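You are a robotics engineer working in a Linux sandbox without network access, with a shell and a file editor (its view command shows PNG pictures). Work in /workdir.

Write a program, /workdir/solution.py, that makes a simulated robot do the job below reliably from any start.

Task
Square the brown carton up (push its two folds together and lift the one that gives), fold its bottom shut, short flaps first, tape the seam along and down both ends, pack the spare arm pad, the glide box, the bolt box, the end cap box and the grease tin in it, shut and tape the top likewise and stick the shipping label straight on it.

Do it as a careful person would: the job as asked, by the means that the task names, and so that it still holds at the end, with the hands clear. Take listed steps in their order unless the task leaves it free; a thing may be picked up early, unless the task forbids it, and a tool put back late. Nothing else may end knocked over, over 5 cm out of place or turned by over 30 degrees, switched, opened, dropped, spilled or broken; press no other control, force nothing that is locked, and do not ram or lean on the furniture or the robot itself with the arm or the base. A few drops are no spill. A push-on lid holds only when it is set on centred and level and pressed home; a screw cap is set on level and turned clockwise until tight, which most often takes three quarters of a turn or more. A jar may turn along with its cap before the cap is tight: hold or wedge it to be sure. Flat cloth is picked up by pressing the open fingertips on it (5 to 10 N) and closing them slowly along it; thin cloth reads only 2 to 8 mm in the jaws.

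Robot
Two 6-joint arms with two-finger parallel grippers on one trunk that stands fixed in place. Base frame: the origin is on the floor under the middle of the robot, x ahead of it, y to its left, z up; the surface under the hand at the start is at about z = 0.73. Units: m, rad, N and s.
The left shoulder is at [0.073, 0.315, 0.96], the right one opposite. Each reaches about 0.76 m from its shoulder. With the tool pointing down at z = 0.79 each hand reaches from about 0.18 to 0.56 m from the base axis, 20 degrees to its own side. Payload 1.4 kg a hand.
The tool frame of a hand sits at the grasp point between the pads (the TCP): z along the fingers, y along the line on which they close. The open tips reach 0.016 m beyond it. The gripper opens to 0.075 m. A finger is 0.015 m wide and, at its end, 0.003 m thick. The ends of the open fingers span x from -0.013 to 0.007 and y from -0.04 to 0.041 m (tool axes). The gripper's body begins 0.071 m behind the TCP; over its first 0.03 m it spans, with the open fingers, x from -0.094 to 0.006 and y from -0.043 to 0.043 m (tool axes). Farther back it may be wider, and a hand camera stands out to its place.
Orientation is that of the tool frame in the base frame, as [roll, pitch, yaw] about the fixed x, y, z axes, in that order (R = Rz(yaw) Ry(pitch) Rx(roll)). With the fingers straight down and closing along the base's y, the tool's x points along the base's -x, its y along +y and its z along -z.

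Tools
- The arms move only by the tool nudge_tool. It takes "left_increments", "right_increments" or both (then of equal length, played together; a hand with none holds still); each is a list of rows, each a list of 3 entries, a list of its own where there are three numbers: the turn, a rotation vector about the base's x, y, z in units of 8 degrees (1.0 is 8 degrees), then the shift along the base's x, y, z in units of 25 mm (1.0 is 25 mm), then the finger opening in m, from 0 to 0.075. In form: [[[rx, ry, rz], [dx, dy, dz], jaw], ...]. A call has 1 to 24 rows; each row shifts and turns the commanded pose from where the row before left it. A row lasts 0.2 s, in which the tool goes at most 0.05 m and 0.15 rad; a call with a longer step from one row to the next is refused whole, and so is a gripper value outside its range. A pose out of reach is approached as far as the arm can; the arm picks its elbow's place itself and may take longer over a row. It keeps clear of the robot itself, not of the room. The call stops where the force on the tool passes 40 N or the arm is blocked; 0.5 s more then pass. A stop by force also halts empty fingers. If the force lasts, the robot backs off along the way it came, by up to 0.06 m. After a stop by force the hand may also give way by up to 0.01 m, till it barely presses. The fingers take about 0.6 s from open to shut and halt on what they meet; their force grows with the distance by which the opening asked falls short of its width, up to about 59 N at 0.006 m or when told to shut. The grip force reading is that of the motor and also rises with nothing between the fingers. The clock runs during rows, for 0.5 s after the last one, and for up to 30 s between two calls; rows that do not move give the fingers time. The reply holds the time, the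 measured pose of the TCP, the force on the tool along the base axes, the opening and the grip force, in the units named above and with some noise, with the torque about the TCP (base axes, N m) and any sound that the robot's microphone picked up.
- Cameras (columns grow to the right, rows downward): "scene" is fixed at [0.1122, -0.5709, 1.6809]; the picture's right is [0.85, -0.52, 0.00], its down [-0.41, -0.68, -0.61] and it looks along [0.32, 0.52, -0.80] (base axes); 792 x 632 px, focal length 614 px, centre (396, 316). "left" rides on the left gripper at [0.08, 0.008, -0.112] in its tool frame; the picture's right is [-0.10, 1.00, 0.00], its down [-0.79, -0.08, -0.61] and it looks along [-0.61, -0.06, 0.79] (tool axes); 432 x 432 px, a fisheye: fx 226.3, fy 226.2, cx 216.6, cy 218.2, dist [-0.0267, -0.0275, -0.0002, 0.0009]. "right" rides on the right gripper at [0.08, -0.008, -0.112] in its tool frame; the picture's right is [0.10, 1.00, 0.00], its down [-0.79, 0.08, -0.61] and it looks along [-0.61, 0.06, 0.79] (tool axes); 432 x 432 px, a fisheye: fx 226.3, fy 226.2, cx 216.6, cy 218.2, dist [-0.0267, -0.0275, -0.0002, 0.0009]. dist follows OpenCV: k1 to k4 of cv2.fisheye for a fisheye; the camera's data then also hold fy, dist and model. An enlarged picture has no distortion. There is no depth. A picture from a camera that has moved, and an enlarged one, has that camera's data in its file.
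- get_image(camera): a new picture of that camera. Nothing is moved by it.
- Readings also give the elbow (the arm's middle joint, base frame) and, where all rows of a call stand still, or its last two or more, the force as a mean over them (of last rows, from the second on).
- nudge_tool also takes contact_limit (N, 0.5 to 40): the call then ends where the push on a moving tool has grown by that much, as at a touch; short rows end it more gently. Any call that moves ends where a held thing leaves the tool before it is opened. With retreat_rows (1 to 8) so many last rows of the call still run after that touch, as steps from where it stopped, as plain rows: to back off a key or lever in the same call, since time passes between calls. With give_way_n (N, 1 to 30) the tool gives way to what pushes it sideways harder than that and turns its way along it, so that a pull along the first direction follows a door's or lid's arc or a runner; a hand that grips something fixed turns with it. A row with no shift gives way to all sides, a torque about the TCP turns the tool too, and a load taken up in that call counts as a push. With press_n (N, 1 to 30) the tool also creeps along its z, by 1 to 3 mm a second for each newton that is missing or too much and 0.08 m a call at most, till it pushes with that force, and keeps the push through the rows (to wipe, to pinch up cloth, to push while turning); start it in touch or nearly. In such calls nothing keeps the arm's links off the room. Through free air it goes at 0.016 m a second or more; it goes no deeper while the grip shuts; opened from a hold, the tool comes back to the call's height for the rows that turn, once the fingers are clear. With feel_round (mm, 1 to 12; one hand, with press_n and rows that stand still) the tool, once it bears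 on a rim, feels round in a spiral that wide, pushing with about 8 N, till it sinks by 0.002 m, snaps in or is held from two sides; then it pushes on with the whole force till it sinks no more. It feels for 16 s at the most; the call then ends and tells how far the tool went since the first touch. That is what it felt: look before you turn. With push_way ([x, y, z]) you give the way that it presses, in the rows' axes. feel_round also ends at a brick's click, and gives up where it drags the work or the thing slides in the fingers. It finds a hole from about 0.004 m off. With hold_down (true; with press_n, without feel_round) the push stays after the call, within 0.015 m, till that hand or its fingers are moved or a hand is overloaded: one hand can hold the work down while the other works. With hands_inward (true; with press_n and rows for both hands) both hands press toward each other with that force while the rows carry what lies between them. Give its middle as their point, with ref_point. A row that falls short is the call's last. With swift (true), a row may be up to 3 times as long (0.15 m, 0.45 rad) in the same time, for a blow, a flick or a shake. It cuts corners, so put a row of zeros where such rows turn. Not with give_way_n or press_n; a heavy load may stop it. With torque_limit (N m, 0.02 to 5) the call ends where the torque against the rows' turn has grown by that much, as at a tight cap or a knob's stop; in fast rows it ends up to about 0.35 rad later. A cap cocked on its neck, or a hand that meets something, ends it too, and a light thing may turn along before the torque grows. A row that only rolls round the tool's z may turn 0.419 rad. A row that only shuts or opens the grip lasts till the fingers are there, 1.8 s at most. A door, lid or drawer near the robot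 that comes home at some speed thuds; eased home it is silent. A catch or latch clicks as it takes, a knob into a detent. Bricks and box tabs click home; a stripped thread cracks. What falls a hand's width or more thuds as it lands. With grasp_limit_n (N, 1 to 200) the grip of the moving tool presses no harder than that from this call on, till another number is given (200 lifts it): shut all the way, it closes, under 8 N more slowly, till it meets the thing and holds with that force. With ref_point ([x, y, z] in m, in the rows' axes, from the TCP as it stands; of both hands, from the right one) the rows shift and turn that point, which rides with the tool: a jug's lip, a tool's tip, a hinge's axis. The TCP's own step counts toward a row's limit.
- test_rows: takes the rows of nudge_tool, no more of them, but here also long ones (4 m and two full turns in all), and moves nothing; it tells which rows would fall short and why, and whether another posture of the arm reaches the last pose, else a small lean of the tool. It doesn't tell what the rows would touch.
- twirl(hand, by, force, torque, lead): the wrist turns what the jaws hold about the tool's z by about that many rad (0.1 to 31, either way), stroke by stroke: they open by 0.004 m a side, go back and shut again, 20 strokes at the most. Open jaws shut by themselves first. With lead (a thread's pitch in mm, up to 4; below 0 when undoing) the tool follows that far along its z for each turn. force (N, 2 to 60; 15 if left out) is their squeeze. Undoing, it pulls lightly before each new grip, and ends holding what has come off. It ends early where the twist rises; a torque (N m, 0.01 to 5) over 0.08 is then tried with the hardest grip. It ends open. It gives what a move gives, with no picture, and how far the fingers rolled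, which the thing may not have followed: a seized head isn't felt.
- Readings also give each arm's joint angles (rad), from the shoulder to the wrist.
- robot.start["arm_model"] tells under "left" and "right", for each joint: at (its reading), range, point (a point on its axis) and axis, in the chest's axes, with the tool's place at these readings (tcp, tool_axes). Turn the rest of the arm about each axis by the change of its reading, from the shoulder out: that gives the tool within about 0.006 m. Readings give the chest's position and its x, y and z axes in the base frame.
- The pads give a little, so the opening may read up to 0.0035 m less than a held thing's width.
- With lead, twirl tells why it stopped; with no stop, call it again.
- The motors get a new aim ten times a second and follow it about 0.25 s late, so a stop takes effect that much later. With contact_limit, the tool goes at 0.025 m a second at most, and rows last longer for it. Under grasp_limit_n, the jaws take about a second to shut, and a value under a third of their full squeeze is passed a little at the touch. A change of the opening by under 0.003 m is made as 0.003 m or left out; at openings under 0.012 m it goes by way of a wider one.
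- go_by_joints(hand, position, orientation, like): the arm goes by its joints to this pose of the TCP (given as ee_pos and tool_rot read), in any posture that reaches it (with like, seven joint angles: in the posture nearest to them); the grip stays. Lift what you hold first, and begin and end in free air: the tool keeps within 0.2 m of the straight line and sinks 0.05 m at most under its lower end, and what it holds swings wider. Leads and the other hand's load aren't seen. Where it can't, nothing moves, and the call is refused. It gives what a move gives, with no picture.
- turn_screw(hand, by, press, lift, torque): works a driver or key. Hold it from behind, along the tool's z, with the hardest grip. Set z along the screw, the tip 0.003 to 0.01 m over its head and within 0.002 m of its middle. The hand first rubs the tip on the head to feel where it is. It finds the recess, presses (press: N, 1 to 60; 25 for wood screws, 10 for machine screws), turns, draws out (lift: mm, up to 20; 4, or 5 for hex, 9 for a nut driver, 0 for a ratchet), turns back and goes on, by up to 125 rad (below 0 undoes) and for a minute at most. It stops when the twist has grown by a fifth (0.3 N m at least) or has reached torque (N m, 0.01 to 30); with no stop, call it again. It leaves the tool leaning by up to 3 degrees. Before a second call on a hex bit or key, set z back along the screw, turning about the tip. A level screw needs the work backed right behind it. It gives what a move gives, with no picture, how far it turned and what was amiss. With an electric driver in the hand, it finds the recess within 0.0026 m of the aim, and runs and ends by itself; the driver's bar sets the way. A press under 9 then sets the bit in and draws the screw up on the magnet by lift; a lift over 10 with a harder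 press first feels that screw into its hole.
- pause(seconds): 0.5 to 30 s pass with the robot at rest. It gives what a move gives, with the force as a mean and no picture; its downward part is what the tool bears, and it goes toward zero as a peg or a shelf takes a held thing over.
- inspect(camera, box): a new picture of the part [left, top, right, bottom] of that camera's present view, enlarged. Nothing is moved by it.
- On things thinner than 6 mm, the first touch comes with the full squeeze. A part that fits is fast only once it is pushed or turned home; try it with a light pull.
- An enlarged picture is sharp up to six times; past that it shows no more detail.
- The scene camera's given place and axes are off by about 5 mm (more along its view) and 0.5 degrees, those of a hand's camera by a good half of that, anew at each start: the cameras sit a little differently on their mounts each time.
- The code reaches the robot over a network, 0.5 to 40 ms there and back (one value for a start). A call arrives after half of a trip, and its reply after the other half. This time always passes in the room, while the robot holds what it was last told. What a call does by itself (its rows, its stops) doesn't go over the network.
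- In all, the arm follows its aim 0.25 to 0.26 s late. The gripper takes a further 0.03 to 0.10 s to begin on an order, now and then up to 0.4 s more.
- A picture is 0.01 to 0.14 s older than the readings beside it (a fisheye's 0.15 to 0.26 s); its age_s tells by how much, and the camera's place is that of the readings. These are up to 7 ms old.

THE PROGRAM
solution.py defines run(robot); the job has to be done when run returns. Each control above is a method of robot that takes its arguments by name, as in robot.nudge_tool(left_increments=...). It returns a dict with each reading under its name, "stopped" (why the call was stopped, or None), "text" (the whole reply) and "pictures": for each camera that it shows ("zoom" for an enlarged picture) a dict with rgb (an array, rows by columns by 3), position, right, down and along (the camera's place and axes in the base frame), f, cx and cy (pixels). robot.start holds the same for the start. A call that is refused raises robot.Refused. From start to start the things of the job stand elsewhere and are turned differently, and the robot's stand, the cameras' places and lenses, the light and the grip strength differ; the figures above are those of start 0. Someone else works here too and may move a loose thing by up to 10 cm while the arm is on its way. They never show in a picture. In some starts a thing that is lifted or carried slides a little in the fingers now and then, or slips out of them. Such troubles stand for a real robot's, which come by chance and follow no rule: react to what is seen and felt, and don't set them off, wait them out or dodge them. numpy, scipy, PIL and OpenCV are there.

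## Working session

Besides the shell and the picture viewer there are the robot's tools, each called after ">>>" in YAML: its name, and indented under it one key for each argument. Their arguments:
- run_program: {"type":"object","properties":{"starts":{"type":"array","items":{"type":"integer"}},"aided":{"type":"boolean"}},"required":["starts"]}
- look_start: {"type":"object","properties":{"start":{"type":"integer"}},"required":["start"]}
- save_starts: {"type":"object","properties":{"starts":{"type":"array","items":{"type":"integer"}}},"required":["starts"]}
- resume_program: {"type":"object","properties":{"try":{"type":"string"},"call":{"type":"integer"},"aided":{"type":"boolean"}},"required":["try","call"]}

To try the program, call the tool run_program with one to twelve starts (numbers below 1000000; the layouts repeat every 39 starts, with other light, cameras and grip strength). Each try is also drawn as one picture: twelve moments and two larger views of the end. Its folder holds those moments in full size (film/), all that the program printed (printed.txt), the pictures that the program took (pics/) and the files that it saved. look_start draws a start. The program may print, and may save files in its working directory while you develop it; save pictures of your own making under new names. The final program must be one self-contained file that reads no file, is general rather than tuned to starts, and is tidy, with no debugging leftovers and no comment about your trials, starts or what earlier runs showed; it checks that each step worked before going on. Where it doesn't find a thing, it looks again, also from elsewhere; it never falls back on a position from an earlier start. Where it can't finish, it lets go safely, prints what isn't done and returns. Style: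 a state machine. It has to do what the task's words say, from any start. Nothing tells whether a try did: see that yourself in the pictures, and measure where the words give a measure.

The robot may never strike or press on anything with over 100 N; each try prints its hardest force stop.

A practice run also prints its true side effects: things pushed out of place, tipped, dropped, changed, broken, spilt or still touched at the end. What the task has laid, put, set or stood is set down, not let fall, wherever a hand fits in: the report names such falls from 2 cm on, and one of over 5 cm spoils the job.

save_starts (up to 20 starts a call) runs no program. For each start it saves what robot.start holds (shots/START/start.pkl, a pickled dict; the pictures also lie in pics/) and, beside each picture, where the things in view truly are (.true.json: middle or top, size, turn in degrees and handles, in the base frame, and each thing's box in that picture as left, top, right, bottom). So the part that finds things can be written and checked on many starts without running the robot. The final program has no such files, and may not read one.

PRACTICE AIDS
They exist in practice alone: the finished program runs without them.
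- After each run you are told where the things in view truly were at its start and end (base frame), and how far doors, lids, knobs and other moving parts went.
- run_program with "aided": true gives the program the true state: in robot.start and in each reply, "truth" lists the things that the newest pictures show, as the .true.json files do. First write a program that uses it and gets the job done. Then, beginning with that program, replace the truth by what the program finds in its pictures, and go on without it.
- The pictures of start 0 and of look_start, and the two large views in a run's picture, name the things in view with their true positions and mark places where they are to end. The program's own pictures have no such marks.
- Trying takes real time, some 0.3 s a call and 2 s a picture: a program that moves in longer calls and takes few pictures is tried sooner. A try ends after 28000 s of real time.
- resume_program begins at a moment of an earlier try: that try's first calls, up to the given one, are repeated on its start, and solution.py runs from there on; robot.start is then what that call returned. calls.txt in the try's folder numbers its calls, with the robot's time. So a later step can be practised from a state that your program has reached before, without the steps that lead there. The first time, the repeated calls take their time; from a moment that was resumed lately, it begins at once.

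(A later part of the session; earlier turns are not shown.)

>>> run_program:
  starts: [117,120,123,126,127,130,134,138]
  aided: true

```text
start 117: the program ran to its end; ended at 1123 s after 826 calls; force stops 0; side effects: none; picture: runs/107_start117/film.png
truly, at the start (base frame, m): spare arm pad middle [0.39, 0.377, 0.754], turned 89.0 degrees; brown carton inside top [0.437, 0.059, 0.818], turned -85.0 degrees; glide box middle [0.599, 0.334, 0.761], turned 89.0 degrees; bolt box middle [0.504, 0.33, 0.757], turned 89.0 degrees; end cap box middle [0.601, 0.429, 0.759], turned 179.0 degrees; grease tin middle [0.496, 0.426, 0.757], turned 89.0 degrees; shipping label middle [0.524, -0.477, 0.817], turned -91.0 degrees; packing board middle [0.511, -0.407, 0.736], turned -91.0 degrees; red tape gun middle [0.506, -0.321, 0.771], turned -1.0 degrees; label feeder middle [0.55, -0.477, 0.779], turned -91.0 degrees; brown carton right bottom flap middle [0.409, -0.149, 0.735], turned to -0.0 degrees (shut 90.0, open 0.0); brown carton back bottom flap middle [0.402, -0.114, 0.742], turned to 0.0 degrees (shut 90.0, open 0.0); teal work t-shirt middle [0.477, 0.672, 0.774], its own corners (two of the hem, then the upper outer ends) [[0.383, 0.664, 0.734], [0.488, 0.692, 0.732], [0.397, 0.544, 0.742], [0.408, 0.732, 0.731]], the middle of its top edge [0.588, 0.64, 0.734], 12% lying open; order board middle [0.485, 0.376, 0.736], turned 89.0 degrees; brown carton back wall middle [0.496, -0.106, 0.742], turned to 178.0 degrees (shut 90.0, open 0.0)
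truly, at the end (base frame, m): brown carton middle [0.496, -0.081, 0.782], turned -172.0 degrees; shipping label middle [0.49, -0.045, 0.835], turned -84.0 degrees; order board middle [0.487, 0.381, 0.736], turned 89.0 degrees; label feeder middle [0.55, -0.477, 0.779], turned -91.0 degrees; packing board middle [0.511, -0.407, 0.736], turned -91.0 degrees; red tape gun middle [0.509, -0.321, 0.771], turned -1.0 degrees; teal work t-shirt middle [0.477, 0.672, 0.774], its own corners (two of the hem, then the upper outer ends) [[0.383, 0.664, 0.734], [0.488, 0.692, 0.732], [0.397, 0.544, 0.742], [0.408, 0.732, 0.731]], the middle of its top edge [0.588, 0.64, 0.734], 12% lying open; brown carton back wall middle [0.465, 0.09, 0.782], turned to 92.3 degrees (shut 90.0, open 0.0); brown carton back top flap middle [0.472, 0.047, 0.833], turned to 90.2 degrees (shut 90.0, open 0.0); brown carton front top flap middle [0.49, -0.038, 0.833], turned to 90.2 degrees (shut 90.0, open 0.0)
truly, parts that move: brown carton right bottom flap turns from 90 (shut) to 0 (open) degrees: -0 at the start, -1.4 to 147.7 on the way, 89.7 at the end; brown carton back bottom flap turns from 90 (shut) to 0 (open) degrees: 0 at the start, -2 to 90.3 on the way, 90 at the end; brown carton back wall turns from 90 (shut) to 0 (open) degrees: 178 at the start, 45 to 178 on the way, 92.3 at the end; brown carton left bottom flap turns from 90 (shut) to 0 (open) degrees: 0 at the start, 0 to 154 on the way, 89.7 at the end; brown carton left wall turns from 90 (shut) to 0 (open) degrees: 2 at the start, 2 to 94.4 on the way, 87.7 at the end; brown carton front bottom flap turns from 90 (shut) to 0 (open) degrees: 0 at the start, -1.7 to 90.4 on the way, 90 at the end; brown carton left top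 flap turns from 90 (shut) to 0 (open) degrees: 0 at the start, 0 to 141.2 on the way, 90 at the end; brown carton front top flap turns from 90 (shut) to 0 (open) degrees: 0 at the start, -1.5 to 90.3 on the way, 90.2 at the end
The job is done.

start 120: the program ran to its end; ended at 1372 s after 1028 calls; force stops 0; side effects: none; picture: runs/107_start120/film.png
truly, at the start (base frame, m): brown carton middle [0.49, 0.075, 0.732], turned -90.0 degrees; spare arm pad middle [0.655, 0.335, 0.754], turned -90.0 degrees; brown carton inside top [0.445, 0.075, 0.818], turned -90.0 degrees; glide box middle [0.445, 0.375, 0.761], turned -90.0 degrees; bolt box middle [0.54, 0.38, 0.757], turned -90.0 degrees; end cap box middle [0.445, 0.28, 0.759], turned 0.0 degrees; grease tin middle [0.55, 0.285, 0.757], turned -90.0 degrees; shipping label middle [0.585, -0.465, 0.817], turned -90.0 degrees; brown carton back bottom flap middle [0.396, -0.095, 0.742], turned to 0.0 degrees (shut 90.0, open 0.0); brown carton back wall middle [0.49, -0.095, 0.742], turned to 178.0 degrees (shut 90.0, open 0.0); brown carton front bottom flap middle [0.396, 0.075, 0.732], turned to 0.0 degrees (shut 90.0, open 0.0); brown carton left bottom flap middle [0.4, 0.11, 0.739], turned to 0.0 degrees (shut 90.0, open 0.0); brown carton left wall middle [0.49, 0.11, 0.739], turned to 2.0 degrees (shut 90.0, open 0.0); brown carton back top flap middle [0.584, -0.095, 0.742], turned to 0.0 degrees (shut 90.0, open 0.0); brown carton front top flap middle [0.584, 0.075, 0.732], turned to 0.0 degrees (shut 90.0, open 0.0); brown carton left top flap middle [0.58, 0.11, 0.739], turned to 0.0 degrees (shut 90.0, open 0.0)
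truly, at the end (base frame, m): brown carton middle [0.493, -0.092, 0.782], turned -171.0 degrees; shipping label middle [0.486, -0.052, 0.835], turned -81.0 degrees; packing board middle [0.57, -0.395, 0.736], turned -90.0 degrees; order board middle [0.559, 0.339, 0.736], turned -90.0 degrees; label feeder middle [0.611, -0.465, 0.779], turned -90.0 degrees; red tape gun middle [0.563, -0.305, 0.771], turned 1.0 degrees; teal work t-shirt middle [0.527, 0.672, 0.774], its own corners (two of the hem, then the upper outer ends) [[0.433, 0.664, 0.734], [0.538, 0.692, 0.732], [0.447, 0.544, 0.742], [0.458, 0.732, 0.731]], the middle of its top edge [0.638, 0.64, 0.734], 12% lying open; brown carton back wall middle [0.463, 0.079, 0.782], turned to 91.3 degrees (shut 90.0, open 0.0); brown carton front top flap middle [0.487, -0.049, 0.833], turned to 90.3 degrees (shut 90.0, open 0.0); brown carton right top flap middle [0.4, -0.017, 0.827], turned to 93.3 degrees (shut 90.0, open 0.0); brown carton back top flap middle [0.47, 0.037, 0.833], turned to 90.3 degrees (shut 90.0, open 0.0)
truly, parts that move: brown carton back bottom flap turns from 90 (shut) to 0 (open) degrees: 0 at the start, -1.8 to 90.4 on the way, 90 at the end; brown carton back wall turns from 90 (shut) to 0 (open) degrees: 178 at the start, 45 to 178 on the way, 91.3 at the end; brown carton front bottom flap turns from 90 (shut) to 0 (open) degrees: 0 at the start, -2.3 to 90.4 on the way, 90 at the end; brown carton left bottom flap turns from 90 (shut) to 0 (open) degrees: 0 at the start, -0.4 to 154.3 on the way, 89.7 at the end; brown carton left wall turns from 90 (shut) to 0 (open) degrees: 2 at the start, 2 to 135 on the way, 88.7 at the end; brown carton back top flap turns from 90 (shut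) to 0 (open) degrees: 0 at the start, 0 to 90.4 on the way, 90.3 at the end; brown carton front top flap turns from 90 (shut) to 0 (open) degrees: 0 at the start, -2 to 90.4 on the way, 90.3 at the end; brown carton left top flap turns from 90 (shut) to 0 (open) degrees: 0 at the start, 0 to 141.1 on the way, 90.2 at the end
tape: the tape didn't stick all the way
return_gun: stopped in row 5 (right hand): the held thing left the tool; the commanded pose is now the measured one
The job is done.

start 123: the program ran to its end; ended at 1262 s after 929 calls; force stops 0; side effects: none; picture: runs/107_start123/film.png
truly, at the start (base frame, m): brown carton middle [0.397, 0.182, 0.732], turned -86.0 degrees; spare arm pad middle [0.6, 0.438, 0.754], turned -93.0 degrees; brown carton inside top [0.353, 0.179, 0.818], turned -86.0 degrees; glide box middle [0.393, 0.49, 0.761], turned -93.0 degrees; bolt box middle [0.488, 0.49, 0.757], turned -93.0 degrees; end cap box middle [0.388, 0.395, 0.759], turned -3.0 degrees; grease tin middle [0.493, 0.394, 0.757], turned -93.0 degrees; shipping label middle [0.533, -0.332, 0.817], turned -88.0 degrees; brown carton back bottom flap middle [0.316, 0.005, 0.742], turned to 0.0 degrees (shut 90.0, open 0.0); brown carton back wall middle [0.41, 0.012, 0.742], turned to 178.0 degrees (shut 90.0, open 0.0); brown carton left bottom flap middle [0.305, 0.21, 0.739], turned to 0.0 degrees (shut 90.0, open 0.0); brown carton front bottom flap middle [0.303, 0.175, 0.732], turned to 0.0 degrees (shut 90.0, open 0.0); brown carton left wall middle [0.394, 0.217, 0.739], turned to 2.0 degrees (shut 90.0, open 0.0); order board middle [0.506, 0.444, 0.736], turned -93.0 degrees; brown carton left top flap middle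 [0.484, 0.224, 0.739], turned to 0.0 degrees (shut 90.0, open 0.0); brown carton back top flap middle [0.503, 0.019, 0.742], turned to 0.0 degrees (shut 90.0, open 0.0)
truly, at the end (base frame, m): brown carton middle [0.494, -0.044, 0.782], turned -169.0 degrees; shipping label middle [0.484, -0.005, 0.835], turned -79.0 degrees; order board middle [0.499, 0.445, 0.736], turned -93.0 degrees; label feeder middle [0.559, -0.331, 0.779], turned -88.0 degrees; packing board middle [0.516, -0.262, 0.736], turned -88.0 degrees; brown carton back wall middle [0.456, 0.125, 0.782], turned to 91.4 degrees (shut 90.0, open 0.0); red tape gun middle [0.508, -0.179, 0.771], turned 2.0 degrees; brown carton back top flap middle [0.464, 0.083, 0.833], turned to 90.3 degrees (shut 90.0, open 0.0); brown carton right top flap middle [0.397, 0.026, 0.826], turned to 93.9 degrees (shut 90.0, open 0.0); teal work t-shirt middle [0.477, 0.772, 0.774], its own corners (two of the hem, then the upper outer ends) [[0.383, 0.764, 0.734], [0.488, 0.792, 0.732], [0.397, 0.644, 0.742], [0.408, 0.832, 0.731]], the middle of its top edge [0.588, 0.74, 0.734], 12% lying open
truly, parts that move: brown carton back bottom flap turns from 90 (shut) to 0 (open) degrees: 0 at the start, -0.6 to 90.4 on the way, 90 at the end; brown carton back wall turns from 90 (shut) to 0 (open) degrees: 178 at the start, 45 to 178 on the way, 91.4 at the end; brown carton left bottom flap turns from 90 (shut) to 0 (open) degrees: 0 at the start, -1.2 to 153.6 on the way, 89.7 at the end; brown carton front bottom flap turns from 90 (shut) to 0 (open) degrees: 0 at the start, -1.1 to 90.4 on the way, 90 at the end; brown carton left wall turns from 90 (shut) to 0 (open) degrees: 2 at the start, 2 to 96.3 on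 the way, 88.6 at the end; brown carton left top flap turns from 90 (shut) to 0 (open) degrees: 0 at the start, 0 to 141.1 on the way, 90.5 at the end; brown carton back top flap turns from 90 (shut) to 0 (open) degrees: 0 at the start, -0.3 to 90.4 on the way, 90.3 at the end; brown carton front top flap turns from 90 (shut) to 0 (open) degrees: 0 at the start, -2.7 to 90.4 on the way, 90.3 at the end
tape: the tape didn't stick all the way
The job is done.

start 126: the program ran to its end; ended at 1201 s after 878 calls; force stops 0; side effects: none; picture: runs/107_start126/film.png
truly, at the start (base frame, m): spare arm pad middle [0.703, 0.415, 0.754], turned -81.0 degrees; brown carton inside top [0.4, 0.136, 0.818], turned -87.0 degrees; glide box middle [0.489, 0.423, 0.761], turned -81.0 degrees; bolt box middle [0.582, 0.442, 0.757], turned -81.0 degrees; end cap box middle [0.503, 0.329, 0.759], turned 9.0 degrees; grease tin middle [0.606, 0.35, 0.757], turned -81.0 degrees; shipping label middle [0.572, -0.391, 0.817], turned -92.0 degrees; brown carton back bottom flap middle [0.36, -0.036, 0.742], turned to 0.0 degrees (shut 90.0, open 0.0); brown carton right bottom flap middle [0.366, -0.071, 0.735], turned to -0.0 degrees (shut 90.0, open 0.0); brown carton left bottom flap middle [0.353, 0.169, 0.739], turned to 0.0 degrees (shut 90.0, open 0.0); brown carton front bottom flap middle [0.351, 0.133, 0.732], turned to 0.0 degrees (shut 90.0, open 0.0); brown carton back wall middle [0.454, -0.031, 0.742], turned to 178.0 degrees (shut 90.0, open 0.0); brown carton right wall middle [0.456, -0.066, 0.735], turned to 2.0 degrees (shut 90.0, open 0.0); brown carton left wall middle [0.442, 0.174, 0.739], turned to 2.0 degrees (shut 90.0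, open 0.0); brown carton back top flap middle [0.548, -0.026, 0.742], turned to 0.0 degrees (shut 90.0, open 0.0); brown carton left top flap middle [0.532, 0.179, 0.739], turned to 0.0 degrees (shut 90.0, open 0.0)
truly, at the end (base frame, m): brown carton middle [0.492, -0.047, 0.782], turned -169.0 degrees; shipping label middle [0.484, -0.008, 0.835], turned -80.0 degrees; label feeder middle [0.599, -0.392, 0.779], turned -92.0 degrees; packing board middle [0.56, -0.321, 0.736], turned -92.0 degrees; order board middle [0.595, 0.411, 0.736], turned -84.0 degrees; red tape gun middle [0.556, -0.232, 0.771], turned -3.0 degrees; brown carton back wall middle [0.457, 0.123, 0.782], turned to 91.3 degrees (shut 90.0, open 0.0); brown carton back top flap middle [0.465, 0.081, 0.833], turned to 90.3 degrees (shut 90.0, open 0.0); teal work t-shirt middle [0.527, 0.722, 0.774], its own corners (two of the hem, then the upper outer ends) [[0.433, 0.714, 0.734], [0.538, 0.742, 0.732], [0.447, 0.594, 0.742], [0.458, 0.782, 0.731]], the middle of its top edge [0.638, 0.69, 0.734], 12% lying open; brown carton right top flap middle [0.397, 0.024, 0.827], turned to 92.9 degrees (shut 90.0, open 0.0)
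truly, parts that move: brown carton back bottom flap turns from 90 (shut) to 0 (open) degrees: 0 at the start, -4.3 to 90.3 on the way, 90 at the end; brown carton right bottom flap turns from 90 (shut) to 0 (open) degrees: -0 at the start, -0.2 to 145.4 on the way, 89.7 at the end; brown carton left bottom flap turns from 90 (shut) to 0 (open) degrees: 0 at the start, -0.4 to 154.1 on the way, 89.7 at the end; brown carton front bottom flap turns from 90 (shut) to 0 (open) degrees: 0 at the start, -5 to 90.4 on the way, 90 at the end; brown carton back wall turns from 90 (shut) to 0 (open) degrees: 178 at the start, 45 to 178 on the way, 91.3 at the end; brown carton right wall turns from 90 (shut) to 0 (open) degrees: 2 at the start, 2 to 135 on the way, 88.7 at the end; brown carton left wall turns from 90 (shut) to 0 (open) degrees: 2 at the start, 2 to 135 on the way, 88.7 at the end; brown carton back top flap turns from 90 (shut) to 0 (open) degrees: 0 at the start, -0.9 to 90.4 on the way, 90.3 at the end
The job is done.

start 127: the program ran to its end; ended at 1479 s after 1118 calls; force stops 0; side effects: none; picture: runs/107_start127/film.png
truly, at the start (base frame, m): brown carton middle [0.416, -0.033, 0.732], turned -83.0 degrees; spare arm pad middle [0.599, 0.223, 0.754], turned -105.0 degrees; brown carton inside top [0.372, -0.038, 0.818], turned -83.0 degrees; glide box middle [0.406, 0.316, 0.761], turned -105.0 degrees; bolt box middle [0.499, 0.296, 0.757], turned -105.0 degrees; end cap box middle [0.382, 0.224, 0.759], turned -15.0 degrees; grease tin middle [0.485, 0.202, 0.757], turned -105.0 degrees; shipping label middle [0.515, -0.559, 0.817], turned -92.0 degrees; brown carton front bottom flap middle [0.323, -0.044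, 0.732], turned to 0.0 degrees (shut 90.0, open 0.0); brown carton left bottom flap middle [0.323, -0.009, 0.739], turned to 0.0 degrees (shut 90.0, open 0.0); brown carton back bottom flap middle [0.345, -0.213, 0.742], turned to 0.0 degrees (shut 90.0, open 0.0); brown carton left wall middle [0.412, 0.002, 0.739], turned to 2.0 degrees (shut 90.0, open 0.0); brown carton right bottom flap middle [0.353, -0.247, 0.735], turned to -0.0 degrees (shut 90.0, open 0.0); brown carton back wall middle [0.438, -0.201, 0.742], turned to 178.0 degrees (shut 90.0, open 0.0); brown carton right wall middle [0.442, -0.236, 0.735], turned to 2.0 degrees (shut 90.0, open 0.0); teal work t-shirt middle [0.477, 0.572, 0.774], its own corners (two of the hem, then the upper outer ends) [[0.383, 0.564, 0.734], [0.488, 0.592, 0.732], [0.397, 0.444, 0.742], [0.408, 0.632, 0.731]], the middle of its top edge [0.588, 0.54, 0.734], 12% lying open
truly, at the end (base frame, m): brown carton middle [0.487, -0.143, 0.782], turned -178.0 degrees; shipping label middle [0.483, -0.097, 0.835], turned -89.0 degrees; red tape gun middle [0.501, -0.401, 0.771], turned -2.0 degrees; teal work t-shirt middle [0.477, 0.572, 0.774], its own corners (two of the hem, then the upper outer ends) [[0.383, 0.564, 0.734], [0.488, 0.592, 0.732], [0.397, 0.444, 0.742], [0.408, 0.632, 0.731]], the middle of its top edge [0.588, 0.54, 0.734], 12% lying open; packing board middle [0.503, -0.489, 0.736], turned -92.0 degrees; label feeder middle [0.541, -0.561, 0.779], turned -92.0 degrees; order board middle [0.502, 0.247, 0.736], turned -105.0 degrees; brown carton front top flap middle [0.485, -0.1, 0.833], turned to 90.3 degrees (shut 90.0, open 0.0); brown carton right top flap middle [0.403, -0.058, 0.826],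 turned to 93.9 degrees (shut 90.0, open 0.0); brown carton right wall middle [0.36, -0.06, 0.782], turned to 88.7 degrees (shut 90.0, open 0.0); brown carton front bottom flap middle [0.485, -0.1, 0.732], turned to 90.0 degrees (shut 90.0, open 0.0)
truly, parts that move: brown carton front bottom flap turns from 90 (shut) to 0 (open) degrees: 0 at the start, -2.5 to 90.4 on the way, 90 at the end; brown carton left bottom flap turns from 90 (shut) to 0 (open) degrees: 0 at the start, -0.3 to 154 on the way, 89.7 at the end; brown carton back bottom flap turns from 90 (shut) to 0 (open) degrees: 0 at the start, -3 to 90.3 on the way, 90 at the end; brown carton left wall turns from 90 (shut) to 0 (open) degrees: 2 at the start, 2 to 94.9 on the way, 88.7 at the end; brown carton right bottom flap turns from 90 (shut) to 0 (open) degrees: -0 at the start, -1.6 to 145.6 on the way, 89.7 at the end; brown carton back wall turns from 90 (shut) to 0 (open) degrees: 178 at the start, 45 to 178 on the way, 91.3 at the end; brown carton right wall turns from 90 (shut) to 0 (open) degrees: 2 at the start, 2 to 135 on the way, 88.7 at the end; brown carton left top flap turns from 90 (shut) to 0 (open) degrees: 0 at the start, 0 to 141.1 on the way, 90.6 at the end
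tape: the tape didn't stick all the way
tape: the tape didn't stick all the way
The job is done.

start 130: the program ran to its end; ended at 1161 s after 838 calls; force stops 0; side effects: none; picture: runs/107_start130/film.png
truly, at the start (base frame, m): brown carton middle [0.421, -0.042, 0.732], turned -89.0 degrees; spare arm pad middle [0.422, 0.282, 0.754], turned 93.0 degrees; brown carton inside top [0.376, -0.043, 0.818], turned -89.0 degrees; glide box middle [0.634, 0.255, 0.761], turned 93.0 degrees; bolt box middle [0.539, 0.244, 0.757], turned 93.0 degrees; end cap box middle [0.628, 0.349, 0.759], turned -177.0 degrees; grease tin middle [0.524, 0.338, 0.757], turned 93.0 degrees; shipping label middle [0.517, -0.55, 0.817], turned -91.0 degrees; packing board middle [0.503, -0.48, 0.736], turned -91.0 degrees; red tape gun middle [0.498, -0.395, 0.771], turned -1.0 degrees; label feeder middle [0.543, -0.55, 0.779], turned -91.0 degrees; brown carton right bottom flap middle [0.334, -0.249, 0.735], turned to -0.0 degrees (shut 90.0, open 0.0); brown carton right wall middle [0.424, -0.247, 0.735], turned to 2.0 degrees (shut 90.0, open 0.0); teal work t-shirt middle [0.477, 0.572, 0.774], its own corners (two of the hem, then the upper outer ends) [[0.383, 0.564, 0.734], [0.488, 0.592, 0.732], [0.397, 0.444, 0.742], [0.408, 0.632, 0.731]], the middle of its top edge [0.588, 0.54, 0.734], 12% lying open; brown carton back bottom flap middle [0.33, -0.213, 0.742], turned to 0.0 degrees (shut 90.0, open 0.0); brown carton back wall middle [0.423, -0.212, 0.742], turned to 178.0 degrees (shut 90.0, open 0.0)
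truly, at the end (base frame, m): brown carton middle [0.489, -0.141, 0.782], turned -177.0 degrees; shipping label middle [0.485, -0.101, 0.835], turned -88.0 degrees; red tape gun middle [0.495, -0.393, 0.771], turned 0.0 degrees; teal work t-shirt middle [0.477, 0.572, 0.774], its own corners (two of the hem, then the upper outer ends) [[0.383, 0.564, 0.734], [0.488, 0.592, 0.732], [0.397, 0.444, 0.742], [0.408, 0.632, 0.731]], the middle of its top edge [0.588, 0.54, 0.734], 12% lying open; packing board middle [0.504, -0.48, 0.736], turned -91.0 degrees; label feeder middle [0.545, -0.551, 0.779], turned -91.0 degrees; order board middle [0.514, 0.286, 0.736], turned 93.0 degrees; brown carton front top flap middle [0.486, -0.098, 0.833], turned to 90.2 degrees (shut 90.0, open 0.0); brown carton right top flap middle [0.404, -0.057, 0.828], turned to 91.7 degrees (shut 90.0, open 0.0); brown carton right wall middle [0.361, -0.06, 0.782], turned to 88.6 degrees (shut 90.0, open 0.0)
truly, parts that move: brown carton right bottom flap turns from 90 (shut) to 0 (open) degrees: -0 at the start, -0.5 to 149.8 on the way, 89.7 at the end; brown carton right wall turns from 90 (shut) to 0 (open) degrees: 2 at the start, 2 to 135 on the way, 88.6 at the end; brown carton back bottom flap turns from 90 (shut) to 0 (open) degrees: 0 at the start, -1.5 to 90.3 on the way, 90 at the end; brown carton back wall turns from 90 (shut) to 0 (open) degrees: 178 at the start, 45 to 178 on the way, 91.4 at the end; brown carton back top flap turns from 90 (shut) to 0 (open) degrees: 0 at the start, 0 to 90.4 on the way, 90.2 at the end; brown carton left wall turns from 90 (shut) to 0 (open) degrees: 2 at the start, 2 to 95.8 on the way, 88.6 at the end; brown carton left bottom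 flap turns from 90 (shut) to 0 (open) degrees: 0 at the start, 0 to 152.9 on the way, 89.7 at the end; brown carton front bottom flap turns from 90 (shut) to 0 (open) degrees: 0 at the start, -1.6 to 90.4 on the way, 90 at the end
The job is done.

start 134: the program ran to its end; ended at 1105 s after 820 calls; force stops 0; side effects: none; picture: runs/107_start134/film.png
truly, at the start (base frame, m): brown carton middle [0.442, 0.104, 0.732], turned -57.0 degrees; spare arm pad middle [0.597, 0.381, 0.754], turned -88.0 degrees; brown carton inside top [0.405, 0.08, 0.818], turned -57.0 degrees; glide box middle [0.386, 0.415, 0.761], turned -88.0 degrees; bolt box middle [0.481, 0.423, 0.757], turned -88.0 degrees; end cap box middle [0.389, 0.32, 0.759], turned 2.0 degrees; grease tin middle [0.494, 0.328, 0.757], turned -88.0 degrees; shipping label middle [0.515, -0.472, 0.817], turned -97.0 degrees; packing board middle [0.508, -0.401, 0.736], turned -97.0 degrees; red tape gun middle [0.512, -0.316, 0.771], turned -7.0 degrees; label feeder middle [0.54, -0.475, 0.779], turned -97.0 degrees; teal work t-shirt middle [0.477, 0.672, 0.774], its own corners (two of the hem, then the upper outer ends) [[0.383, 0.664, 0.734], [0.488, 0.692, 0.732], [0.397, 0.544, 0.742], [0.408, 0.732, 0.731]], the middle of its top edge [0.588, 0.64, 0.734], 12% lying open; brown carton right bottom flap middle [0.479, -0.117, 0.735], turned to -0.0 degrees (shut 90.0, open 0.0); brown carton back bottom flap middle [0.456, -0.09, 0.742], turned to 0.0 degrees (shut 90.0, open 0.0); order board middle [0.502, 0.379, 0.736], turned -88.0 degrees
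truly, at the end (base frame, m): brown carton middle [0.491, -0.074, 0.782], turned -171.0 degrees; shipping label middle [0.482, -0.033, 0.835], turned -82.0 degrees; order board middle [0.479, 0.381, 0.736], turned -89.0 degrees; label feeder middle [0.54, -0.476, 0.779], turned -97.0 degrees; packing board middle [0.508, -0.401, 0.736], turned -97.0 degrees; red tape gun middle [0.513, -0.315, 0.771], turned -7.0 degrees; teal work t-shirt middle [0.477, 0.672, 0.774], its own corners (two of the hem, then the upper outer ends) [[0.383, 0.664, 0.734], [0.488, 0.692, 0.732], [0.397, 0.544, 0.742], [0.408, 0.732, 0.731]], the middle of its top edge [0.588, 0.64, 0.734], 12% lying open; brown carton back wall middle [0.461, 0.097, 0.782], turned to 91.4 degrees (shut 90.0, open 0.0); brown carton back top flap middle [0.467, 0.054, 0.833], turned to 90.3 degrees (shut 90.0, open 0.0)
truly, parts that move: brown carton right bottom flap turns from 90 (shut) to 0 (open) degrees: -0 at the start, -1.3 to 151.6 on the way, 89.7 at the end; brown carton back bottom flap turns from 90 (shut) to 0 (open) degrees: 0 at the start, -1.5 to 90.4 on the way, 90 at the end; brown carton left top flap turns from 90 (shut) to 0 (open) degrees: 0 at the start, 0 to 141.1 on the way, 90.6 at the end; brown carton left wall turns from 90 (shut) to 0 (open) degrees: 2 at the start, 2 to 96.3 on the way, 88.6 at the end; brown carton front top flap turns from 90 (shut) to 0 (open) degrees: 0 at the start, -1.7 to 90.4 on the way, 90.3 at the end; brown carton left bottom flap turns from 90 (shut) to 0 (open) degrees: 0 at the start, -0.1 to 153.9 on the way, 89.7 at the end; brown carton front bottom flap turns from 90 (shut) to 0 (open) degrees: 0 at the start, -1.5 to 90.4 on the way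, 90 at the end; brown carton back wall turns from 90 (shut) to 0 (open) degrees: 178 at the start, 45 to 178 on the way, 91.4 at the end
The job is done.

start 138: the program ran to its end; ended at 1300 s after 965 calls; force stops 0; side effects: none; picture: runs/107_start138/film.png
truly, at the start (base frame, m): spare arm pad middle [0.625, 0.454, 0.754], turned -78.0 degrees; brown carton inside top [0.465, 0.149, 0.818], turned -105.0 degrees; glide box middle [0.411, 0.449, 0.761], turned -78.0 degrees; bolt box middle [0.503, 0.474, 0.757], turned -78.0 degrees; end cap box middle [0.431, 0.356, 0.759], turned 12.0 degrees; grease tin middle [0.533, 0.383, 0.757], turned -78.0 degrees; shipping label middle [0.574, -0.388, 0.817], turned -94.0 degrees; brown carton back bottom flap middle [0.373, -0.002, 0.742], turned to 0.0 degrees (shut 90.0, open 0.0); brown carton right bottom flap middle [0.367, -0.037, 0.735], turned to -0.0 degrees (shut 90.0, open 0.0); brown carton back wall middle [0.463, -0.027, 0.742], turned to 178.0 degrees (shut 90.0, open 0.0); brown carton right wall middle [0.454, -0.061, 0.735], turned to 2.0 degrees (shut 90.0, open 0.0); brown carton front bottom flap middle [0.418, 0.162, 0.732], turned to 0.0 degrees (shut 90.0, open 0.0); brown carton left bottom flap middle [0.431, 0.195, 0.739], turned to 0.0 degrees (shut 90.0, open 0.0); brown carton right top flap middle [0.541, -0.085, 0.735], turned to -0.0 degrees (shut 90.0, open 0.0); brown carton back top flap middle [0.554, -0.052, 0.742], turned to 0.0 degrees (shut 90.0, open 0.0); brown carton left wall middle [0.518, 0.171, 0.739], turned to 2.0 degrees (shut 90.0, open 0.0)
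truly, at the end (base frame, m): brown carton middle [0.494, -0.047, 0.782], turned -168.0 degrees; shipping label middle [0.484, -0.007, 0.835], turned -79.0 degrees; order board middle [0.531, 0.437, 0.736], turned -80.0 degrees; label feeder middle [0.6, -0.39, 0.779], turned -94.0 degrees; packing board middle [0.564, -0.317, 0.736], turned -94.0 degrees; brown carton back wall middle [0.456, 0.122, 0.782], turned to 91.1 degrees (shut 90.0, open 0.0); red tape gun middle [0.565, -0.234, 0.771], turned -1.0 degrees; brown carton back top flap middle [0.465, 0.08, 0.833], turned to 90.3 degrees (shut 90.0, open 0.0); teal work t-shirt middle [0.527, 0.722, 0.774], its own corners (two of the hem, then the upper outer ends) [[0.433, 0.714, 0.734], [0.538, 0.742, 0.732], [0.447, 0.594, 0.742], [0.458, 0.782, 0.731]], the middle of its top edge [0.638, 0.69, 0.734], 12% lying open; brown carton right top flap middle [0.398, 0.022, 0.827], turned to 93.0 degrees (shut 90.0, open 0.0)
truly, parts that move: brown carton back bottom flap turns from 90 (shut) to 0 (open) degrees: 0 at the start, 0 to 90.4 on the way, 90 at the end; brown carton right bottom flap turns from 90 (shut) to 0 (open) degrees: -0 at the start, -1.2 to 144.2 on the way, 89.7 at the end; brown carton back wall turns from 90 (shut) to 0 (open) degrees: 178 at the start, 45 to 178 on the way, 91.1 at the end; brown carton right wall turns from 90 (shut) to 0 (open) degrees: 2 at the start, 2 to 135 on the way, 88.9 at the end; brown carton front bottom flap turns from 90 (shut) to 0 (open) degrees: 0 at the start, -0.8 to 90.4 on the way, 90 at the end; brown carton left bottom flap turns from 90 (shut) to 0 (open) degrees: 0 at the start, 0 to 152.5 on the way, 89.7 at the end; brown carton right top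 flap turns from 90 (shut) to 0 (open) degrees: -0 at the start, -0 to 152.5 on the way, 93 at the end; brown carton back top flap turns from 90 (shut) to 0 (open) degrees: 0 at the start, -2.8 to 90.4 on the way, 90.3 at the end
tape: the tape didn't stick all the way
The job is done.
```

```bash
cd /workdir && ls runs | tail -12 && grep -h taped runs/107*/log.txt | cut -c1-200
```

```text
106_start129
106_start133
106_start136
106_start143
107_start117
107_start120
107_start123
107_start126
107_start127
107_start130
107_start134
107_start138
314 taped near rrr seam rrrrrrrrrrrr far rrrs
710 taped near rrr seam rrrrrrrrrrrr far rrrsrsrs
313 taped near rr seam rrrrrrrrrrr far rrrs
424 taped near rrr seam rrrrrrrrrrr far rrrs
854 taped near rrr seam rrrrrrrrrrrr far rrrsrsrsrsrs
318 taped near rr seam rrrrrrrrrrrr far rrrs
426 taped near rrr seam rrrrrrrrrrr far rrrs
818 taped near rrr seam rrrrrrrrrrrr far rrrsrs
315 taped near rrr seam rrrrrrrrrrr far rrrs
764 taped near rsrrr seam rrrrrrrrrrrr far rrrsrs
330 taped near rrr seam rrrrrrrrrrr far rs
460 taped near rrr seam rrrrrrrrrrrr far rs
588 taped near rrr seam rrrrrrrrrrrr far rrrs
1002 taped near rrr seam rrrrrrrrrrrr far rrrsrsrs
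318 taped near rrr seam rrrrrrrrrrrr far rrrs
723 taped near rrr seam rrrrrrrrrrrr far rrrsrs
315 taped near rrr seam rrrrrrrrrrrr far rrrs
705 taped near rrr seam rrrrrrrrrrrr far rrrsrsrs
318 taped near rrr seam rrrrrrrrrrrr far rrs
448 taped near rrr seam rrrrrrrrrrrr far rrrs
850 taped near srrr seam rrrrrrrrrrrr far rrrsrsrs
```

```bash
cd /workdir && diff -r src src_107 && echo same; wc -l src/*.py; cat dev/build.py
```

```text
same
   332 src/arms.py
    58 src/body.py
   267 src/eyes.py
   121 src/geometry.py
     6 src/head.py
  1020 src/job.py
   122 src/poses.py
   118 src/shapes.py
   264 src/vision.py
  2308 total
"""build.py final | build.py [stop=STATE] [resume=RUN:STATE] [NAME=python] [extra=file]"""
import sys,glob,pickle,base64,os
R='/workdir/'; args=dict(a.split('=',1) for a in sys.argv[1:] if '=' in a)
src=''.join(open(R+'src/%s.py'%f).read() for f in('head','geometry','shapes','body','vision','arms','eyes','poses','job') if os.path.exists(R+'src/%s.py'%f))
if 'final' in sys.argv: src=''.join(l for l in src.splitlines(True) if not l.rstrip().endswith('# dev'))
else:
    src+=open(R+'dev/common.py').read()+open(R+'dev/spy.py').read()+'STOP=%r\nSTATE=None\n'%args.pop('stop',None)
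    if 'resume' in args:
        run,name=args.pop('resume').split(':'); run=glob.glob(R+'runs/%s*'%run)[0]; st=pickle.load(open(run+'/marks.pkl','rb'))[name]
        src+='STATE=pickle.loads(base64.b64decode(%r))\n'%base64.b64encode(pickle.dumps(st)); src+='array=np.array;METAS=%r\n'%{c:{k:v for k,v in p.items() if k!='rgb'}|{'shape':p['rgb'].shape} for c,p in pickle.load(open(R+'shots/%s/start.pkl'%run.split('start')[-1],'rb'))['pictures'].items()}; print('resume',os.path.basename(run),'call',st['n'])
    if 'extra' in args: src+=open(args.pop('extra')).read()
    src+=''.join('%s=%s\n'%kv for kv in args.items())
compile(src,'solution.py','exec'); open(R+'solution.py','w').write(src)
```

```bash
cd /workdir && grep -n "def " src/job.py | head -100
```

```text
33:def packing_grips(name):
43:    def __init__(self, robot):
49:    def unpacked(self):
52:    def end(self):
55:    def travel(self, goals, jaws=None):
65:    def park(self, *hands):
68:    def is_tube(self):
72:    def carton_views(self, *hands):
75:    def look_at_carton(self, *hands, **unsure):
78:    def go_to_carton(self, goals, jaws, **unsure):
86:    def look_at(self, name, *hands, sure=True):
89:    def look_at_board(self, guess):
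103:    def expect(self, **changes):
107:    def corridor(self, x):
117:    def before_leaflet(self, places, right):
122:    def flat_place(self):
127:    def tube_place(self, place):
133:    def station(self):
139:    def gun_rest(self):
148:    def hover(self, hand, name, grips):
167:    def take(self, hand, name, grips):
189:    def put(self, hand, pose, wider):
202:    def move_gun(self, pose, grips=(CARRYING_GRIP, TAPING_GRIP)):
216:    def haul(self, spots, start, goal, press):
220:        def lags():
236:    def drag(self, hands, spots, start, goal, weight):
247:    def move_board(self, goal):
252:        def tip(place, spot, height):
256:        def room(spot):
272:    def clasp(self, height, goal, goal_height):
276:        def tips(hand, place, height, out=0.0, spin=0, swing=None):
288:    def inward(self, force):
293:    def unclasp(self):
298:    def prod(self, height):
302:        def tips(angle, swing, out=0.0):
313:    def slide(self, goal, slack=1):
331:    def survey(self):
357:    def turn_gun(self):
362:    def centre(self):
367:        def tips(hand, place, height, lean=None):
383:    def at_fold(self, hand, place, y, z):
389:    def touch_down(self, place, spots):
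398:    def squeeze(self):
404:        def at(hand):
420:        def press(force, openings, step=0.008):
448:    def square_up(self):
453:        def held(place, opening, out=0.0):
492:    def stand_up(self):
497:        def ready(hand, back):
507:        def hold(hand, angle, lift, slope=None):
510:        def carry(stages):
533:    def bend(self, short, at, centre, strokes):
552:    def look_at_flaps(self, unsure):
564:    def fold_short(self):
569:        def at(hand, angle, reach, *off):
592:    def fold_long(self):
597:        def at(hand, angle, reach, *off):
614:    def tape(self):
624:        def aim(y, z, pitch):
627:        def look():
636:        def roll(stations, push=(0, 0), hold=None):
700:    def lay_gun(self):
708:    def turn_over(self):
739:    def is_upright(self):
752:    def fetch_board(self):
761:        def ease(pull, others=()):
764:        def room(place):
775:    def pack(self):
781:        def spot():
785:        def over(pose, *heights):
808:    def count_load(self, more):
817:    def return_board(self):
825:    def turn_carton(self):
832:    def return_gun(self):
838:    def draw_label(self):
844:        def at(back, up):
863:    def lay_label(self):
867:        def spot():
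870:        def at(back, up):
873:        def tip(aside, up):
903:    def press_label(self):
907:        def tips(along, height):
923:    def let_go(self):
944:    def search(self, name):
956:    def recover(self):
976:    def take_stock(self):
991:    def give_up(self):
1004:def run(robot):
```

```bash
cd /workdir && sed -n 612,707p src/job.py
```

```text
        return 'tape'

    def tape(self):
        """Holds the long flaps shut and runs the gun up one end, along the seam and down the other end."""
        arms, eyes, gun = self.arms, self.eyes, self.arms['right']
        self.slide(self.station(), 2.5)
        self.park('left')
        self.take('right', 'gun', [TAPING_GRIP])
        centre, steer, wall, top = eyes.carton.centre(), np.zeros(3), END + ROLLER_RADIUS, LID + ROLLER_RADIUS
        # The play of the wrist lets the roller stray sideways as the gun swings over. A further pass runs a little aside.
        aside = (-0.0035, -0.0075, 0.0005)[self.tries['tape'] % 3]

        def aim(y, z, pitch):
            return rolling(centre @ shift(steer + (aside - 0.025 * y) * X), y, z, pitch) @ inv(gun.held.pose)

        def look():
            views = eyes.overlook(centre[:3, 3], 0.35) + eyes.look(*HANDS)
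            if not eyes.find_held('right', views):
                raise Trouble("can't make out how the gun sits in the jaws")
            if inv(gun.held.pose)[2, 3] > TAPING_GRIP[2, 3] + 0.012:
                raise Trouble('the gun has slid in the jaws')
            gun.point = apply(gun.held.pose, ROLLER)
            return eyes.find_carton(views, flaps=0.05).centre()

        def roll(stations, push=(0, 0), hold=None):
            """Steers the roller through stations (y, z, pitch) with a push (y, z). Returns what was heard, a letter
            for each sound: the tape rips (r) off its roll every 20 mm as it sticks, and snaps (s) where it is cut."""
            force, extra, sounds = np.linalg.norm(push), 0.0, []
            way = vec(0, *push) / max(force, 1)
            along = np.eye(3) - np.outer(way, way)
            for y, z, pitch in stations:
                pushes = dict(right=(force + extra) * centre[:3, :3] @ way, **(dict(left=centre[:3, 1:3] @ hold) if hold else {}))
                arms.move({**{h: arms[h].goal for h in pushes}, 'right': aim(y, z, pitch)}, 0.012, pushes=pushes, rest=1)
                sounds.append(''.join(word[0] for word in re.findall('rip|snap', arms.heard())))
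                off = apply(inv(centre), arms.tip('right')) - (aside - 0.025 * y, y, z)
                note('  roll', to=(round(y * 1000), round(z * 1000)), off=(off * 1000).round().astype(int), steer=(steer * 1000).round().astype(int), F=centre[:3, :3].T @ arms.force('right'), extra=float(extra), heard=arms.heard())  # dev
                true_roller(centre)  # dev
                if np.abs(along @ off).max() > 0.025:
                    raise Trouble('the roller left the seam')
                steer[:] = np.clip(along @ (steer - 0.5 * off), -0.025, 0.025)
                silent = len(sounds) >= 3 and not any(sounds[-3:])
                extra = np.clip(extra + 0.5 * (force - arms.force('right') @ centre[:3, :3] @ way) + 1.5 * silent, -1, 0.5 * force)
            return ''.join(sounds)

        self.travel(dict(left=raised(on_both_flaps(centre, 52)[0], 0.035), right=aim(-wall - 0.035, 0.02, 88)), dict(left=0.072))
        centre = look()
        arms.move(dict(left=raised(on_both_flaps(centre, 52)[0], 0.025)))
        arms.settle('left')
        angles = np.arange(48, 93, 4)
        poses, jaws = zip(*(on_both_flaps(centre, a) for a in angles))
        arms.play(dict(left=poses), dict(left=jaws), dict(left=-np.outer(np.interp(angles, (52, 90), (0, 13)), Z)))
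        self.expect(flaps=np.full(4, np.pi / 2))
        centre = look()
        arms.move(dict(right=aim(-wall - 0.01, 0.003, 88)))
        arms.settle('right')
        near = roll([(-wall, 0.003, 88)], (3, 0), (-1.5, -13))
        near += roll([(-wall, z, 88) for z in (0.003, 0.012, 0.021, 0.03, 0.037, 0.042)], (6, 0), (-3, -13))
        near += roll([(-wall - 0.002, 0.043, 88)], hold=(0, -13))
        seam = roll([(-wall - 0.002, top, 87), (-END - 0.003, top + 0.005, 85), (-0.112, top + 0.003, 83)])
        seam += roll([(-0.112, top, 82)], (0, -4))
        seam += roll([(y, top, 82) for y in np.linspace(-0.112, -0.002, 12)], (0, -8))
        arms.move(dict(left=shift(0.02 * centre[:3, 1] + 0.03 * Z) @ arms['left'].goal), pushes=dict(left=0 * Z))
        arms.move(dict(left=brace(centre, 0.03)), jaws=dict(left=0))
        centre = look()
        arms.move(dict(left=brace(centre, 0.003)), 0.01)
        arms.stay(2, pushes=dict(left=-12 * Z))
        seam += roll([(y, top, np.interp(y, (0, 0.12), (78, 44))) for y in np.linspace(0.008, 0.108, 11)], (0, -8))
        seam += roll([(0.108, top + 0.002, 46)])
        # Hanging past the end, the gun leans out in the play of the wrist.
        wall -= 0.006
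        far = roll([(END + 0.006, top + 0.003, 42), (wall + 0.011, LID + 0.002, 40), (wall + 0.009, 0.041, 39), (wall + 0.001, 0.04, 38)])
        far += roll([(wall, 0.04, 38)], (-3, 0), (1.5, -15))
        far += roll(np.linspace((wall, 0.04, 38), (wall, 0.0, 41), 6), (-6, 0), (3, -17))
        for pitch in range(45, 75, 4):
            if not far.endswith('s'):
                far += roll([(wall, 0.0, pitch)], (-5, 0))
        note('taped', near=near, seam=seam, far=far)  # dev
        arms.move(dict(left=arms['left'].goal, right=aim(wall + 0.026, 0.015, 52)), 0.012, pushes=dict(left=-12 * Z, right=0 * Z))
        arms.move(dict(left=brace(centre, 0.04)), pushes=dict(left=0 * Z))
        self.park('left')
        arms.move(dict(right=aim(wall + 0.016, 0.11, 55)))
        self.stuck |= {pattern for pattern, sounds in (('r{3}$', near), ('^r{11,}$', seam), ('^r{3}', far)) if re.search(pattern, sounds)}
        if len(self.stuck) == 3:
            self.done.add(f'tape the {self.end()}')
        elif self.tries['tape'] < RETRIES:
            raise Trouble("the tape didn't stick all the way")
        return 'lay_gun'

    def lay_gun(self):
        """Lays the gun on its board, ready to be taken either way round."""
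        self.move_gun(self.gun_rest())
        self.look_at_carton('left', flaps=0.1)
        if self.tries['tape']:
            return 'tape'
        return 'turn_over' if self.end() == 'bottom' else 'turn_carton'
```

```bash
cd /workdir && python3 dev/build.py final && cp solution.py final_108.py && wc -l solution.py && grep -n "# dev\|note(\|truth\|open(\|pickle" solution.py | head; python3 -m pyflakes solution.py 2>/dev/null | head; python3 -c "import solution; print('ok')"
```

```text
2266 solution.py
626:    """One arm: how its readings stray from the truth, what it was last told, and what it bears."""
ok
```

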